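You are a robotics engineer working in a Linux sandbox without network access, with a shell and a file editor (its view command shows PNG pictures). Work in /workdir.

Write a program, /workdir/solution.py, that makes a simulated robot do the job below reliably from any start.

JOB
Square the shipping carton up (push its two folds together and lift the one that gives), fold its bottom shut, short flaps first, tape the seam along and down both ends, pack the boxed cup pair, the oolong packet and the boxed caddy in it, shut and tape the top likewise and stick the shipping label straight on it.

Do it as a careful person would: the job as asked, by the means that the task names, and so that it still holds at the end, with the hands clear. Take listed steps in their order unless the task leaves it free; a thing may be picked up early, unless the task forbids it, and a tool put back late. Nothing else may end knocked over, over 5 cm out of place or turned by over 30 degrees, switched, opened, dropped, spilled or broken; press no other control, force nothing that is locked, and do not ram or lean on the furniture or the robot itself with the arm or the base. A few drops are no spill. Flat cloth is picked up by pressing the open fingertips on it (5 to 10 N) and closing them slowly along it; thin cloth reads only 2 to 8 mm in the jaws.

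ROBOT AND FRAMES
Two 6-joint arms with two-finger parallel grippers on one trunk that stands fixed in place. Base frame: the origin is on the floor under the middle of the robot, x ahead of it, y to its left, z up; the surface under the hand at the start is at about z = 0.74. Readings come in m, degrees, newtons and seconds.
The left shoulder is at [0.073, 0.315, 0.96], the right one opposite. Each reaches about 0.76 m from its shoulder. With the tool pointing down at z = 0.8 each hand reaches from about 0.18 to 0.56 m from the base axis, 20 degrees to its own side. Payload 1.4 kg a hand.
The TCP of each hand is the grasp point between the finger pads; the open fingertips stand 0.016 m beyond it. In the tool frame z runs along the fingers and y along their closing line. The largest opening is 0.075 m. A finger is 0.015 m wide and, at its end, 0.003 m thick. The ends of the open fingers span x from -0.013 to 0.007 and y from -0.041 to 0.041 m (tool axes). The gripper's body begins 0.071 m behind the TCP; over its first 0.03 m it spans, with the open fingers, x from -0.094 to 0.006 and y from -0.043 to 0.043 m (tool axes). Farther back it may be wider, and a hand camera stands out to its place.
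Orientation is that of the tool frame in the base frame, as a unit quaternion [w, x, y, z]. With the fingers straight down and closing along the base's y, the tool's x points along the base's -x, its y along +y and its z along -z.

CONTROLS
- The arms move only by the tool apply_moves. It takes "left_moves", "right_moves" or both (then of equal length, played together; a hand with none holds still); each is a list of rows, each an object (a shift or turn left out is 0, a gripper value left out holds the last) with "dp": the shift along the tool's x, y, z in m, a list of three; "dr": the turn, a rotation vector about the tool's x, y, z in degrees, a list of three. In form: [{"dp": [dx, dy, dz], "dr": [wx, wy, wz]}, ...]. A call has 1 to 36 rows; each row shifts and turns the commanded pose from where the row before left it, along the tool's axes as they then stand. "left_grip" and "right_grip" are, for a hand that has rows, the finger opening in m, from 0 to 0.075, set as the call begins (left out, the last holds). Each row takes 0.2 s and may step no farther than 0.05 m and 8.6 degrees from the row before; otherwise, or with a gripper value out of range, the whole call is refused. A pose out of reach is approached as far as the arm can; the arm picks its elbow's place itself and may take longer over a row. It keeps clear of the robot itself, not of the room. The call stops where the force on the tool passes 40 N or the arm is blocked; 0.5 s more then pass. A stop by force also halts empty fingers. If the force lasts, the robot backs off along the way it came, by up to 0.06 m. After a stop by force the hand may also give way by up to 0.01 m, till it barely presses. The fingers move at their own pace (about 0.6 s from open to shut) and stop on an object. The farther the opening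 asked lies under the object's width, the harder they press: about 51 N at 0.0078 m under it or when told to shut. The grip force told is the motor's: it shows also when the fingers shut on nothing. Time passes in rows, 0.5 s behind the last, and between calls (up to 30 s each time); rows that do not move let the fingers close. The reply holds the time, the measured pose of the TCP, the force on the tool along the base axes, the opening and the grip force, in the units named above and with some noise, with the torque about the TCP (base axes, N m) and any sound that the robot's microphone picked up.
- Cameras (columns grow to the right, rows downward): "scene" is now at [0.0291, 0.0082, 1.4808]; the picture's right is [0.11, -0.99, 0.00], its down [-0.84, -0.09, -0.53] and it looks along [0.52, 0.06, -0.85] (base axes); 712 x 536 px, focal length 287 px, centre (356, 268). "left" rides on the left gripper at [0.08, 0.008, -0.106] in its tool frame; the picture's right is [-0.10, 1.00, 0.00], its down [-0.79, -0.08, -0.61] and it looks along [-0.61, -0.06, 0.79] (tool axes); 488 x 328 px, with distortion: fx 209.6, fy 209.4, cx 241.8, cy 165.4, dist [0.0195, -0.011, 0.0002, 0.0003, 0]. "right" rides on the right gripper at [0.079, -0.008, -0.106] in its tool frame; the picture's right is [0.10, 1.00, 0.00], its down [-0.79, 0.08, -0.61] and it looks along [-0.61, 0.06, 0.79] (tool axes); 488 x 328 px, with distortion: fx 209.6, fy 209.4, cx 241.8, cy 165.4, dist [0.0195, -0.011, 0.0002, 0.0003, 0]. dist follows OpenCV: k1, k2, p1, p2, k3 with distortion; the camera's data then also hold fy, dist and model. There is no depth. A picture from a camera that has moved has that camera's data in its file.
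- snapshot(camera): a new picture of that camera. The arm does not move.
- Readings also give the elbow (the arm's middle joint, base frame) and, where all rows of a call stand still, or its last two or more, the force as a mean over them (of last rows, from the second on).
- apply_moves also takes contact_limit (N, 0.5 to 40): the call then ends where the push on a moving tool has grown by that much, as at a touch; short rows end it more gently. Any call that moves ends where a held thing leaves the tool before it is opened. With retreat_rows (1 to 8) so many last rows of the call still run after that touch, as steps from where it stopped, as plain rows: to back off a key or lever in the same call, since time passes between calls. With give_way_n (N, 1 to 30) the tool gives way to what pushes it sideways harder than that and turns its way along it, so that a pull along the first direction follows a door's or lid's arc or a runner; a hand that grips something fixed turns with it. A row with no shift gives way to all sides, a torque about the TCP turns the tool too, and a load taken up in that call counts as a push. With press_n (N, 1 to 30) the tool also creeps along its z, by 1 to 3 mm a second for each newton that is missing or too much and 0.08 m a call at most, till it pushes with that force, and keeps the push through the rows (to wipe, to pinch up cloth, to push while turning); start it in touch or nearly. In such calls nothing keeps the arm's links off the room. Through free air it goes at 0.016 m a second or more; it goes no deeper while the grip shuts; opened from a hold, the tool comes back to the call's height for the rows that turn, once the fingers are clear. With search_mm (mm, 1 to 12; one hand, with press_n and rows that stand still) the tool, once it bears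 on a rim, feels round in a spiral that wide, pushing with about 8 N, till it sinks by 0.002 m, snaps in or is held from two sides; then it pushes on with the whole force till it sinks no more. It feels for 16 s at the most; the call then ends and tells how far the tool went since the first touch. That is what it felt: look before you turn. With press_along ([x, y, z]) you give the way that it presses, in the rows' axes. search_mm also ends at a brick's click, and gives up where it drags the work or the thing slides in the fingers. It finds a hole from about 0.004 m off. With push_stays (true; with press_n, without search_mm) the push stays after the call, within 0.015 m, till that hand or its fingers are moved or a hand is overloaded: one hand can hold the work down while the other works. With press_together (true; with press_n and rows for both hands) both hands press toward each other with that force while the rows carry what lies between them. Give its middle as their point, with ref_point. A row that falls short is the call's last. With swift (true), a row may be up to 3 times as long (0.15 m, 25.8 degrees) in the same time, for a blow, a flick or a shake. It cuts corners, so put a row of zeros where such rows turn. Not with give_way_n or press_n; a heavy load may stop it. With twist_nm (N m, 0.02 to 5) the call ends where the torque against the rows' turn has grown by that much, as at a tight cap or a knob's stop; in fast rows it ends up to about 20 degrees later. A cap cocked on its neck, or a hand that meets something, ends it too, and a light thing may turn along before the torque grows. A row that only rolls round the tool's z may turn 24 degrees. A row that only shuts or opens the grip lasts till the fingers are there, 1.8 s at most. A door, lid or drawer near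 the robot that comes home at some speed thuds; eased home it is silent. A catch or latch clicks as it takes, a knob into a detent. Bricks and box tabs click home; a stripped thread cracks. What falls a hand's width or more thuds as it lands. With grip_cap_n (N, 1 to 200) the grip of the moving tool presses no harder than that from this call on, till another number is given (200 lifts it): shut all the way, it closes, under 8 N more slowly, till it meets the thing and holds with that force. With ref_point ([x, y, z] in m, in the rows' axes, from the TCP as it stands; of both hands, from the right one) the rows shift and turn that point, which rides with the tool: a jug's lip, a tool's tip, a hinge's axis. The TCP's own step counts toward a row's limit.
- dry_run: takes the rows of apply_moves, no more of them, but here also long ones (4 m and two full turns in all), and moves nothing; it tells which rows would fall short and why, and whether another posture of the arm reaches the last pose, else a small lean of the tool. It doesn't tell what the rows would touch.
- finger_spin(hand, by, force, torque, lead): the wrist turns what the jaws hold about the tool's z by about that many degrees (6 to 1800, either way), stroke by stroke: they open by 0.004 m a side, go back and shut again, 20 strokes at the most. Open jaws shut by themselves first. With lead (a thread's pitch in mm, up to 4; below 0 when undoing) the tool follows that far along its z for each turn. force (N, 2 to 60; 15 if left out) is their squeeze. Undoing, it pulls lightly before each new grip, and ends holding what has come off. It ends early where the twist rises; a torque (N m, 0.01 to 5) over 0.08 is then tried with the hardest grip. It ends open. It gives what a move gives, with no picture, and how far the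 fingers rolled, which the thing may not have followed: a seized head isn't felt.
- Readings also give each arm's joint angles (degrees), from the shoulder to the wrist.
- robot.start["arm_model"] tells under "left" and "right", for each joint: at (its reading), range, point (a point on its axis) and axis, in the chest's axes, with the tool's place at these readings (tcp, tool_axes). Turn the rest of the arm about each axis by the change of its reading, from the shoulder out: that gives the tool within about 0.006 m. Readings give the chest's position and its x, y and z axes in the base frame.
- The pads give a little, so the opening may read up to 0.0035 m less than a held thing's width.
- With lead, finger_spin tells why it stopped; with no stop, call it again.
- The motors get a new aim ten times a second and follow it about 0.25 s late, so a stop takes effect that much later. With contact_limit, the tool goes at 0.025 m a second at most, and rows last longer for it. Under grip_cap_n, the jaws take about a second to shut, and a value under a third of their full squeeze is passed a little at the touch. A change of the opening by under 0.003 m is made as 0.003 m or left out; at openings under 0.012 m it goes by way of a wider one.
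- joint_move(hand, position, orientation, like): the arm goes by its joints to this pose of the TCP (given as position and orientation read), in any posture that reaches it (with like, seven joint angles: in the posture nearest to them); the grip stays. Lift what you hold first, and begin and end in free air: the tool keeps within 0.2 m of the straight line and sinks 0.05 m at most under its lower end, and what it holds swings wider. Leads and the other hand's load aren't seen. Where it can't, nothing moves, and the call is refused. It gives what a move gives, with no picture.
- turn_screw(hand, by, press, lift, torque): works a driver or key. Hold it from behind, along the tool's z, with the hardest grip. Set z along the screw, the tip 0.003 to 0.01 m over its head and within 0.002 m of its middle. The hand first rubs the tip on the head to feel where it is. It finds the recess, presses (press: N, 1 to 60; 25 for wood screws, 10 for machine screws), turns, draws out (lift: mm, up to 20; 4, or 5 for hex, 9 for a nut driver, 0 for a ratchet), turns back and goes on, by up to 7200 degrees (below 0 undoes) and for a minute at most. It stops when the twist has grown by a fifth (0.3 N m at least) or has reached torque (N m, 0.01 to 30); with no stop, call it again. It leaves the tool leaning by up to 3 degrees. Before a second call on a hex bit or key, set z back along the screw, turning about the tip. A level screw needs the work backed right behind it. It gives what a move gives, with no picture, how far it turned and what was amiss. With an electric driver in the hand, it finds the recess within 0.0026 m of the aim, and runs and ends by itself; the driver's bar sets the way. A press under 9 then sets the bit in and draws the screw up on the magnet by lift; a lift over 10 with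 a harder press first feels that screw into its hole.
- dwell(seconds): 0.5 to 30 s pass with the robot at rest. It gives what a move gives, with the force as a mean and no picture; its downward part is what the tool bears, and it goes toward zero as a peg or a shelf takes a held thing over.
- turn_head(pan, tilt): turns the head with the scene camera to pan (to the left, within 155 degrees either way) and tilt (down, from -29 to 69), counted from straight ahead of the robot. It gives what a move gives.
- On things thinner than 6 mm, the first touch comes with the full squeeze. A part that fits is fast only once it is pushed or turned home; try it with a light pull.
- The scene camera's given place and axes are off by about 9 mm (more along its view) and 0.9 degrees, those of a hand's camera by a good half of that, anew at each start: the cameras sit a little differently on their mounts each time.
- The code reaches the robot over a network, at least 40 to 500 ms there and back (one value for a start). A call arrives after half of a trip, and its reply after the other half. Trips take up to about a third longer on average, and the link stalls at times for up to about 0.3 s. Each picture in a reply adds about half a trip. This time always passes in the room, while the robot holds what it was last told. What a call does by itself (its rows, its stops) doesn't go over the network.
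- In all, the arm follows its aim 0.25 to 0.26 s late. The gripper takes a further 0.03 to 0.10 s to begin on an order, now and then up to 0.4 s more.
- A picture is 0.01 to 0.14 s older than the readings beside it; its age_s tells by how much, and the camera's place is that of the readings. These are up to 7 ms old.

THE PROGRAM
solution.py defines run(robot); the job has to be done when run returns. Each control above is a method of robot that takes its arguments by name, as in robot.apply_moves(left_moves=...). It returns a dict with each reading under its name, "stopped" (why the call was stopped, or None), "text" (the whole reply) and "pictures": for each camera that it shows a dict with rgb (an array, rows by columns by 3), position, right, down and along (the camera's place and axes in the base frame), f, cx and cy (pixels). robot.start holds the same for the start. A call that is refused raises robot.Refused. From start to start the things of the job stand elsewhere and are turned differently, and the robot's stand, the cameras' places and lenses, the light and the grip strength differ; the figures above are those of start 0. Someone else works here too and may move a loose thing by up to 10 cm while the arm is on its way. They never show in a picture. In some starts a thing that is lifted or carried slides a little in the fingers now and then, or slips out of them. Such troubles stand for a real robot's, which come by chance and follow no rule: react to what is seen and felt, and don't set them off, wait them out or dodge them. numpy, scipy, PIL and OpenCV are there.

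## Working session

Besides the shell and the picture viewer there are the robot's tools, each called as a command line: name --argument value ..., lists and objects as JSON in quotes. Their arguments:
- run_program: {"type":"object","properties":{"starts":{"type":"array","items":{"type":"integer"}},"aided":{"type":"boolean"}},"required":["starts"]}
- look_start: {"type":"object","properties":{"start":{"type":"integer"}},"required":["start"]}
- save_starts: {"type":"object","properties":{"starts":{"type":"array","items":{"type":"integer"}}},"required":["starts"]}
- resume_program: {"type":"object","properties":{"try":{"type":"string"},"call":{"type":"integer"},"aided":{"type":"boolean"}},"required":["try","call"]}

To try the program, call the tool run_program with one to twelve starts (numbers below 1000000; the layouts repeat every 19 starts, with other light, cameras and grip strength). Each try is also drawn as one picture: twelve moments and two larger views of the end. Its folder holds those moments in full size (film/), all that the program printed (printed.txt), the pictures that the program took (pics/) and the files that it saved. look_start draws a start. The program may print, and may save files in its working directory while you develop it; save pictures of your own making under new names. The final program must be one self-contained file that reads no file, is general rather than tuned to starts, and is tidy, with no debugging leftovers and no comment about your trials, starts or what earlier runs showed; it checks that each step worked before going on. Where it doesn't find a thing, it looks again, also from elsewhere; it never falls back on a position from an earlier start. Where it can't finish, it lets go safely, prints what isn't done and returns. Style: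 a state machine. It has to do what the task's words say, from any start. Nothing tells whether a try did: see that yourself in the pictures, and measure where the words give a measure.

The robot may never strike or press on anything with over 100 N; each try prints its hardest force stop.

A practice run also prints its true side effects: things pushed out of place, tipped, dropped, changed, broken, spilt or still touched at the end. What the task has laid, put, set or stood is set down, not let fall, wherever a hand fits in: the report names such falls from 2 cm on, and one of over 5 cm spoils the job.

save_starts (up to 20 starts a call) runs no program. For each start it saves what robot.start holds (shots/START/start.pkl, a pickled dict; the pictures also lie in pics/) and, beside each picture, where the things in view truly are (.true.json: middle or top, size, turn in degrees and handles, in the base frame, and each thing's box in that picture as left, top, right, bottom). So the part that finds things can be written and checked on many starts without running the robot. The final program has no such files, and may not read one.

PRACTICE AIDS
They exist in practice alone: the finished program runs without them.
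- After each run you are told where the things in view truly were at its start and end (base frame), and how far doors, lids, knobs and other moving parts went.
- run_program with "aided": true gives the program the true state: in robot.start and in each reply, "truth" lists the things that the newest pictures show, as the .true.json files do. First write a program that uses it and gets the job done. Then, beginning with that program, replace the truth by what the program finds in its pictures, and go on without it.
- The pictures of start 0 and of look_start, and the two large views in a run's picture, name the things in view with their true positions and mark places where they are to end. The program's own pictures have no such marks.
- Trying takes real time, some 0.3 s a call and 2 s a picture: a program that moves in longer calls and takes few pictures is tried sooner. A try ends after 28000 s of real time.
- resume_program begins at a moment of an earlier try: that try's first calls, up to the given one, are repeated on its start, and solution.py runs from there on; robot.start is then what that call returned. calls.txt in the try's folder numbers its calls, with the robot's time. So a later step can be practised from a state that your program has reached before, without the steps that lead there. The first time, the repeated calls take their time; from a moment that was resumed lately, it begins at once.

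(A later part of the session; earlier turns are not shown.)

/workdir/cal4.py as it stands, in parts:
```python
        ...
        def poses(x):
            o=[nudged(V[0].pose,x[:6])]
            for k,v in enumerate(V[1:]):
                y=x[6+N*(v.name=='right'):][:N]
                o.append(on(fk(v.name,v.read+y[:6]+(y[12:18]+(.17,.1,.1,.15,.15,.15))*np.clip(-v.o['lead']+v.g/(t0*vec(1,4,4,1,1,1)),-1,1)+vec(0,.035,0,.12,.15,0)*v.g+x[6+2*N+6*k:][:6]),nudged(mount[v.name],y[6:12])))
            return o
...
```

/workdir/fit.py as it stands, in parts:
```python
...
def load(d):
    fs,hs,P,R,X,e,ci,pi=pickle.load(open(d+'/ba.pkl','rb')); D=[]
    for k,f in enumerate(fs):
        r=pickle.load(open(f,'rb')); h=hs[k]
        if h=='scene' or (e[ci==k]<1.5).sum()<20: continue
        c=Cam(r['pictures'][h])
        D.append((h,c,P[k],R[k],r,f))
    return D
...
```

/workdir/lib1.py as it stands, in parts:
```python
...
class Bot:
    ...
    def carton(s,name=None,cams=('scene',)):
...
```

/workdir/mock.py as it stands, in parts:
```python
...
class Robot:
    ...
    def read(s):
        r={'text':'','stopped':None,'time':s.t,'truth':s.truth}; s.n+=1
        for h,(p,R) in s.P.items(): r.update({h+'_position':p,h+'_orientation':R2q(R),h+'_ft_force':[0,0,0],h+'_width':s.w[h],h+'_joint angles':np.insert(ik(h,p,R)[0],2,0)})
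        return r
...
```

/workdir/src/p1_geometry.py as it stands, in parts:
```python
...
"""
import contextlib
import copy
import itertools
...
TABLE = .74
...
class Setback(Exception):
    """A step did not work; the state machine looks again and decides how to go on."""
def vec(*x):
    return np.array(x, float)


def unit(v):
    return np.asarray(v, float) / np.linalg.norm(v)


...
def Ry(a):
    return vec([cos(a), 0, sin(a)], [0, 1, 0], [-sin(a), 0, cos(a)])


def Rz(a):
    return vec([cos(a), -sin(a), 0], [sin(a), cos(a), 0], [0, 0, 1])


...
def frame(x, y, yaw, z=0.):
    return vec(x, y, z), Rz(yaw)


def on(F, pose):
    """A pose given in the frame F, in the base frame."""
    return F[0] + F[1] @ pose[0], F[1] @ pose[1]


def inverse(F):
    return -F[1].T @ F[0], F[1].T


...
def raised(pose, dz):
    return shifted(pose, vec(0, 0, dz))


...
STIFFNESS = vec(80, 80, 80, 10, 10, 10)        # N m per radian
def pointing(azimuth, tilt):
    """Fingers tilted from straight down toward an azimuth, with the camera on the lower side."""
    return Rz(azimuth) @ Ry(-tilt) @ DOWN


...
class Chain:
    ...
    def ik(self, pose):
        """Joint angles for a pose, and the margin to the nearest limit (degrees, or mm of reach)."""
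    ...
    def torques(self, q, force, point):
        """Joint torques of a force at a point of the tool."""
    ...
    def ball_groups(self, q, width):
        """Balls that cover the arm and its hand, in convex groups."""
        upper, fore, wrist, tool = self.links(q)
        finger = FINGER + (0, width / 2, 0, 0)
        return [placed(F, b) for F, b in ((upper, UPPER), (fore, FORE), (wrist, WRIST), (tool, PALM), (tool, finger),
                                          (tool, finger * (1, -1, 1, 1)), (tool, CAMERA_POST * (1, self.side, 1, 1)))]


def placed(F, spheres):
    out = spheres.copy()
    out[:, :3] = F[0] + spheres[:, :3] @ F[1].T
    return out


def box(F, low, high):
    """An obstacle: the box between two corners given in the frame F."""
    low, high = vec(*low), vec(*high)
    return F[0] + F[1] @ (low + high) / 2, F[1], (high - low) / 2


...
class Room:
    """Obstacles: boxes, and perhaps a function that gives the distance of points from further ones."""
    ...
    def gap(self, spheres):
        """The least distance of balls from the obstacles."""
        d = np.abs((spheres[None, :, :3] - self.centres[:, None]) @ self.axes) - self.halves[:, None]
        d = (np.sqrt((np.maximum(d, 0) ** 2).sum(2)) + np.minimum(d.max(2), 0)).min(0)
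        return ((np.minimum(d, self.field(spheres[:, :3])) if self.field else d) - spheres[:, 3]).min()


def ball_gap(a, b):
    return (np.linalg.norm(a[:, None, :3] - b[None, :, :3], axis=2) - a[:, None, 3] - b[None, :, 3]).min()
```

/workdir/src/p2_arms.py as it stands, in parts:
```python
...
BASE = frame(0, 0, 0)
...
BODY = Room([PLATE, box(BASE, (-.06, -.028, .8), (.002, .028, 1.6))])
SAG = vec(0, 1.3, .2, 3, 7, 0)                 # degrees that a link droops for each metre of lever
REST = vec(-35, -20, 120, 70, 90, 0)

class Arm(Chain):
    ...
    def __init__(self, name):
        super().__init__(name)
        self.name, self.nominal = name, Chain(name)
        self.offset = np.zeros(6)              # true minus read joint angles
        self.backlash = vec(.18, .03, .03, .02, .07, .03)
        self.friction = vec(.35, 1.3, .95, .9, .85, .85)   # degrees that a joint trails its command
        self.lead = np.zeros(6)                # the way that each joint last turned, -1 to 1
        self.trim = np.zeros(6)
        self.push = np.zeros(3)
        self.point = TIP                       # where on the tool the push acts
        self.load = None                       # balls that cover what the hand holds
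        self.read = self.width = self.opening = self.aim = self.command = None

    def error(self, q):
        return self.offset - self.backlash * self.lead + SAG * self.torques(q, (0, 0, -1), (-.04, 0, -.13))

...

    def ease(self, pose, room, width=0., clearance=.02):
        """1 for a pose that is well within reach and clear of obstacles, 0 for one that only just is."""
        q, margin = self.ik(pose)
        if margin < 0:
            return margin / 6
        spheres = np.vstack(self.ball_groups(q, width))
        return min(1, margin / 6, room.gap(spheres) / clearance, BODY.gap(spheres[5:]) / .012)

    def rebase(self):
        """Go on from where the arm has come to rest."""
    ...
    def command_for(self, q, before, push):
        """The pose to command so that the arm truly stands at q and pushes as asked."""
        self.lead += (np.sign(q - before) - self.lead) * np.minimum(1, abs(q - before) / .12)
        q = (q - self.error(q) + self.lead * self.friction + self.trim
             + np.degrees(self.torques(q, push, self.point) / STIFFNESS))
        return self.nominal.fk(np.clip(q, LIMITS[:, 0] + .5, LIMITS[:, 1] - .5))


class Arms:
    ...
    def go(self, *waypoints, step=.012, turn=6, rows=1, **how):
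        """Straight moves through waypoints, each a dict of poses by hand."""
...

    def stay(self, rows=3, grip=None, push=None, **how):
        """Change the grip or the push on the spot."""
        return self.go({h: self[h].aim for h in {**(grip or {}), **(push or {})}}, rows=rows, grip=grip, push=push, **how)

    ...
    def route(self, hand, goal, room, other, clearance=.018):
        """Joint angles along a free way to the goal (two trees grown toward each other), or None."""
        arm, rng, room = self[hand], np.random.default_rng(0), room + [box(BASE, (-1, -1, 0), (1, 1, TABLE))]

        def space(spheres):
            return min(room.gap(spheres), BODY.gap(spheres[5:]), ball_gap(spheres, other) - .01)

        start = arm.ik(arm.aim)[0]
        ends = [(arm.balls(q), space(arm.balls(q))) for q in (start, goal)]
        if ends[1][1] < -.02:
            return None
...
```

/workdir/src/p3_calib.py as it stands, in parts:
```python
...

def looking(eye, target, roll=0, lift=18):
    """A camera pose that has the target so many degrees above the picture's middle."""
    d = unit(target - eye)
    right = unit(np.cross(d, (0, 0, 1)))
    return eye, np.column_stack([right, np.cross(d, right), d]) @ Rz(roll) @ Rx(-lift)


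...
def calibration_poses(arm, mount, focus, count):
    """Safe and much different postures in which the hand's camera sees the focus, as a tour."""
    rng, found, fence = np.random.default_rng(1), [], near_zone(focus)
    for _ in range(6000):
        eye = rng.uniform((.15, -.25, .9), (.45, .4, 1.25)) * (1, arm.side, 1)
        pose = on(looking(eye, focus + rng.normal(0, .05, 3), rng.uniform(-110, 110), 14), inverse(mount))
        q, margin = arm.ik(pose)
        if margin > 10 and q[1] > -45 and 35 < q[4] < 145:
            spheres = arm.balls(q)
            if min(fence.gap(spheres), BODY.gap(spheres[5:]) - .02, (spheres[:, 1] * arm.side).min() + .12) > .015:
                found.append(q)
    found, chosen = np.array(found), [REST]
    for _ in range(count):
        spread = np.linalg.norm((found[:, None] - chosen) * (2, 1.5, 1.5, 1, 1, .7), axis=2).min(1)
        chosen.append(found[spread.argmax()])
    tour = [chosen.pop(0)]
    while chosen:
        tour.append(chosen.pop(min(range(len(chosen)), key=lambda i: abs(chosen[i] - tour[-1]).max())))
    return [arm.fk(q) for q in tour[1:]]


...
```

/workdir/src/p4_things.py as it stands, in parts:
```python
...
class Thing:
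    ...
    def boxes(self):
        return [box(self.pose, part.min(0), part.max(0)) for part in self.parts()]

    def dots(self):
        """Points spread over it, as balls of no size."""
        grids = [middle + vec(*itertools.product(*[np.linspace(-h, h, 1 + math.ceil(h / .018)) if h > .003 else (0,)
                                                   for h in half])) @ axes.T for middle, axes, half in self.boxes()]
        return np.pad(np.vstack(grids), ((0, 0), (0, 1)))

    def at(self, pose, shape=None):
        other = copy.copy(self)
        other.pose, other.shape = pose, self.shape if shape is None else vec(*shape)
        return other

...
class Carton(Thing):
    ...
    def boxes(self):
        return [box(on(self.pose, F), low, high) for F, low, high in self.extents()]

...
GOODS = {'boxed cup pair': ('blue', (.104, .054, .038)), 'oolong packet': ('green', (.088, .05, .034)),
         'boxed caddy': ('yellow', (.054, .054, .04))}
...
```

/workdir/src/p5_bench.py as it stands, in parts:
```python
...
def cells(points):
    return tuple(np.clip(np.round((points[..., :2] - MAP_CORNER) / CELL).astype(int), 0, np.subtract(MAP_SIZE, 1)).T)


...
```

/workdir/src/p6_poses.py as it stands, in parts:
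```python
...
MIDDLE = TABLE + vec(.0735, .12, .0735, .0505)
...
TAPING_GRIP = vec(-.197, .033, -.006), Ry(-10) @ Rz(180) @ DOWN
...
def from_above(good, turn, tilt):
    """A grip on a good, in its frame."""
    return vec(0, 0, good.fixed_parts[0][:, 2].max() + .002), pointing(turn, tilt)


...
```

```bash
cd /workdir && python3 - <<'E'
import re
def sub(f,a,b,n=1):
    s=open(f).read(); assert s.count(a)>=1,(f,a); open(f,'w').write(s.replace(a,b) if n==0 else s.replace(a,b,n))
sub('src/p3_calib.py','''def looking(eye, target, roll=0, lift=18):
    """A camera pose that has the target so many degrees above the picture's middle."""
    d = unit(target - eye)
    right = unit(np.cross(d, (0, 0, 1)))''','''def looking(eye, target, roll=0, lift=18):
    """The pose of a hand's camera that has the target so many degrees from its axis, away from the fingers."""
    d = unit(target - eye)
    right = unit(np.cross((0, 0, 1), d))''')
sub('src/p3_calib.py','rng.uniform(-110, 110), 14','rng.uniform(-140, 140), 14')
sub('src/p2_arms.py','''        self.load = None                       # balls that cover what the hand holds
''','''        self.load = None                       # balls that cover what the hand holds
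        self.weight = 0.                       # the part of its weight that the arm bears
''')
sub('src/p2_arms.py','''        q = (q - self.error(q) + self.lead * self.friction + self.trim
             + np.degrees(self.torques(q, push, self.point) / STIFFNESS))
''','''        torques = self.torques(q, push, self.point)
        if self.load is not None:
            torques += self.torques(q, (0, 0, self.weight), self.load[:, :3].mean(0))
        q = q - self.error(q) + self.lead * self.friction + self.trim + np.degrees(torques / STIFFNESS)
''')
sub('src/p2_arms.py','''    def ease(self, pose, room, width=0., clearance=.02):
        """1 for a pose that is well within reach and clear of obstacles, 0 for one that only just is."""
        q, margin = self.ik(pose)
        if margin < 0:
            return margin / 6
        spheres = np.vstack(self.ball_groups(q, width))
        return min(1, margin / 6, room.gap(spheres) / clearance, BODY.gap(spheres[5:]) / .012)

''','')
sub('src/p2_arms.py','''    def stay(self, rows=3''','''    def move(self, hand, *poses, grip=None, push=None, **how):
        """The same for one hand; without poses it stays where it is."""
        return self.go(*[{hand: pose} for pose in poses or [self[hand].aim]], grip=None if grip is None else {hand: grip},
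                       push=None if push is None else {hand: push}, **how)

    def stay(self, rows=3''')
sub('src/p2_arms.py','''REST = vec(''','''TABLE_TOP = box(BASE, (-1, -1, 0), (1, 1, TABLE))
REST = vec(''')
sub('src/p2_arms.py','room + [box(BASE, (-1, -1, 0), (1, 1, TABLE))]','room + [TABLE_TOP]')
sub('src/p1_geometry.py','import contextlib\n','import collections\nimport contextlib\n')
sub('src/p4_things.py','''    def dots(self):
        """Points spread over it, as balls of no size."""
        grids = [middle + vec(*itertools.product(*[np.linspace(-h, h, 1 + math.ceil(h / .018)) if h > .003 else (0,)
                                                   for h in half])) @ axes.T for middle, axes, half in self.boxes()]
''','''    def dots(self):
        """Points spread over it, as balls of no size in its own frame."""
        grids = [middle + vec(*itertools.product(*[np.linspace(-h, h, 1 + math.ceil(h / .02)) if h > .003 else (0,)
                                                   for h in half])) @ axes.T for middle, axes, half in self.at(BASE).boxes()]
''')
E
cat > src/p7_plan.py <<'E'

# ---------------------------------------------------------------- planning
# A plan is judged by its needs, each of which is a dict of poses by hand that the arms must take at once, an array
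# of balls that must be free, or a number.  Its ease is 0 if it only just works and 1 if it has good margins.

EASIEST = 1.3
SITES = [(x, y) for x in np.arange(.3, .56, .015) for y in np.arange(-.2, .19, .015)]


def carton_pose(site, turns):
    return on(raised(site, MIDDLE[turns]), (np.zeros(3), Ry(90 * turns - 90)))


def packing_grips(name, good):
    """The grips that leave room for the hand inside the carton."""
    return [from_above(good, turn, PACKING[name][2]) for turn in range(0, 360, 90 if name == 'boxed caddy' else 180)]


def plain_grips(name, thing):
    """Grips by which a thing can be moved over the table, each with a cost."""
    if name == 'tape gun':
        return [(.004 * abs(tilt - 15) + 2 * abs(along + .22), (vec(along, .033, -.006), pointing(0, tilt)))
                for tilt in range(-25, 36, 10) for along in (-.228, -.21, -.195)]
    return [(.004 * abs(tilt), from_above(thing, turn, tilt)) for tilt in range(-18, 55, 9)
            for turn in range(0, 360, 90 if name == 'boxed caddy' else 180)]


class Planner:
    """Chooses places and poses that the arms reach well and without touching anything."""

    def __init__(self, eyes, bench):
        self.arms, self.eyes, self.bench = eyes.arms, eyes, bench

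    def moment(self, poses, room, width):
        """The ease of poses that the arms take at once, and the balls that cover the arms then."""
        ease, groups = 9, []
        for h, pose in poses.items():
            q, margin = self.arms[h].ik(pose)
            if margin < 0:
                return margin / 6, []
            groups.append(np.vstack(self.arms[h].ball_groups(q, width)))
            ease = min(ease, margin / 6, room.gap(groups[-1]) / .02, BODY.gap(groups[-1][5:]) / .012)
        if len(groups) == 2:
            ease = min(ease, ball_gap(groups[0][:11], groups[1]) / .015, ball_gap(groups[0], groups[1][:11]) / .015)
        return ease, groups

    def judge(self, needs, room, width=.03, floor=-9):
        """The ease of a plan (or of as much of it as shows it to be below floor), and the space that it takes."""
        least, space = EASIEST, []
        for need in needs:
            if isinstance(need, dict):
                ease, balls = self.moment(need, room, width)
            elif isinstance(need, np.ndarray):
                ease, balls = min(room.gap(need), BODY.gap(need)) / .015, [need]
            else:
                ease, balls = need, []
            least, space = min(least, ease, .7 + .3 * ease), space + balls
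            if least <= floor:
                break
        return least, np.vstack(space or [np.zeros((0, 4))])

    def choose(self, options, needs, room, width=.03, penalty=None):
        """The best of the options (cost, choice), and its ease."""
        best = -9, None, -9
        for cost, choice in sorted(options, key=lambda option: option[0]):
            if EASIEST - cost <= best[0]:
                break
            ease, space = self.judge(needs(choice), room, width, best[0] + cost)
            worth = ease - cost - (penalty(space) if penalty and ease - cost > best[0] else 0)
            if worth > best[0]:
                best = worth, choice, ease
        return best[1:]

    def footing(self, points):
        """How safely points lie over the table."""
        return self.bench.inside[cells(points)].min() / .02

    def in_the_way(self, space):
        """The goods on the table that lie in some space."""
        return [name for name in GOODS if self.bench.things[name] and Room(self.bench.things[name].boxes()).gap(space) < .02]

    def site(self, needs, here, yaws):
        """The best place for the carton: near where it is, and with a heading early in yaws."""
        options = [(.1 + .03 * k + .7 * math.hypot(x - here[0][0], y - here[0][1]), frame(x, y, yaw))
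                   for k, yaw in enumerate(yaws) for x, y in SITES]
        return self.choose(options, needs, self.bench.room('carton', *GOODS), penalty=lambda space: .1 * len(self.in_the_way(space)))

    def grip(self, hand, name, grips, *places):
        """The best of some grips (cost, grip) on a thing where it lies and at further places."""
        def needs(grip):
            return ({hand: raised(on(F, grip), lift)} for F in (self.bench.things[name].pose, *places) for lift in (0, .06))

        return self.choose(grips, needs, self.bench.room(name), .075 if name in GOODS else .05)

    def parking(self, name, keep_free):
        """A grip on a good, and a place for it from which it can be packed."""
        good, room = self.bench.things[name], self.bench.room(name)
        grip, _ = self.grip('left', name, plain_grips(name, good))
        dots, packing = good.dots(), packing_grips(name, good)

        def needs(F):
            body = placed(F, dots)
            yield self.footing(body) - 1
            yield (ball_gap(vec((*F[0], 0)), keep_free) - np.linalg.norm(dots, axis=1).max()) / .025
            yield body + (0, 0, 0, .01)
            yield from ({'left': raised(on(F, grip), lift)} for lift in (0, .06))
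            yield max(self.judge([{'left': raised(on(F, g), lift)} for lift in (0, .06)], room, .075)[0] for g in packing)

        options = [(.3 * math.hypot(x - .33, y - .5), frame(x, y, yaw, good.pose[0][2])) for x in np.arange(.24, .55, .025)
                   for y in np.arange(.1, .56, .025) for yaw in range(0, 360, 30)]
        place, ease = self.choose(options, needs, room, .075)
        if ease < -.3:
            raise Setback(f'there is no room to set the {name} down')
        return grip, place

    def gun_rest(self):
        """A place far to the right where the gun can be taken by the taping grip."""
        gun, room = self.bench.things['tape gun'], self.bench.room('tape gun')
        grip, _ = self.grip('right', 'tape gun', plain_grips('tape gun', gun))
        dots = gun.dots()

        def needs(F):
            yield self.footing(on(F, frame(-.115, .045, 0))[0][None]) - 1
            yield from ({'right': raised(on(F, g), lift)} for g in (TAPING_GRIP, grip) for lift in (0, .07))
            yield placed(F, dots)

        handles = [frame(x, y, yaw, gun.pose[0][2]) for x in np.arange(.24, .5, .015) for y in np.arange(-.45, -.1, .015)
                   for yaw in range(-85, -35, 7)]
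        rests = [on(F, frame(-TAPING_GRIP[0][0], -TAPING_GRIP[0][1], 0)) for F in handles]
        rest, ease = self.choose([(3 * (placed(F, dots)[:, 1].max() + .4), F) for F in rests], needs, room, .05)
        if ease < -.3:
            raise Setback('there is no room to take the tape gun')
        return rest

    def viewpoint(self, hand, target, azimuth, elevation=30, distance=.28):
        """A pose from which a hand's camera sees a target from about the given direction."""
        options = [(.012 * abs(turn) + .015 * abs(rise) + 2 * abs(further) + .002 * abs(roll),
                    (Rz(azimuth + turn) @ Ry(-elevation - rise) @ (distance + further, 0, 0), roll))
                   for turn in range(-60, 61, 15) for rise in range(-10, 41, 10) for further in (-.04, 0, .05)
                   for roll in (-60, -30, 0, 30, 60)]

        def pose_of(choice):
            return on(looking(target + choice[0], target, choice[1], 12), inverse(self.eyes.mount[hand]))

        return pose_of(self.choose(options, lambda choice: [{hand: pose_of(choice)}], self.bench.room() + [TABLE_TOP], .08)[0])
E
cat >> src/p6_poses.py <<'E'


# for each good: its place along the seam and above the carton's floor, and the tilt and azimuth of the hand
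PACKING = {'boxed cup pair': (.04, 0, -18, -90), 'oolong packet': (.04, .038, -18, -90), 'boxed caddy': (-.063, 0, -13, 90)}
E
```

```text
(no output)
```

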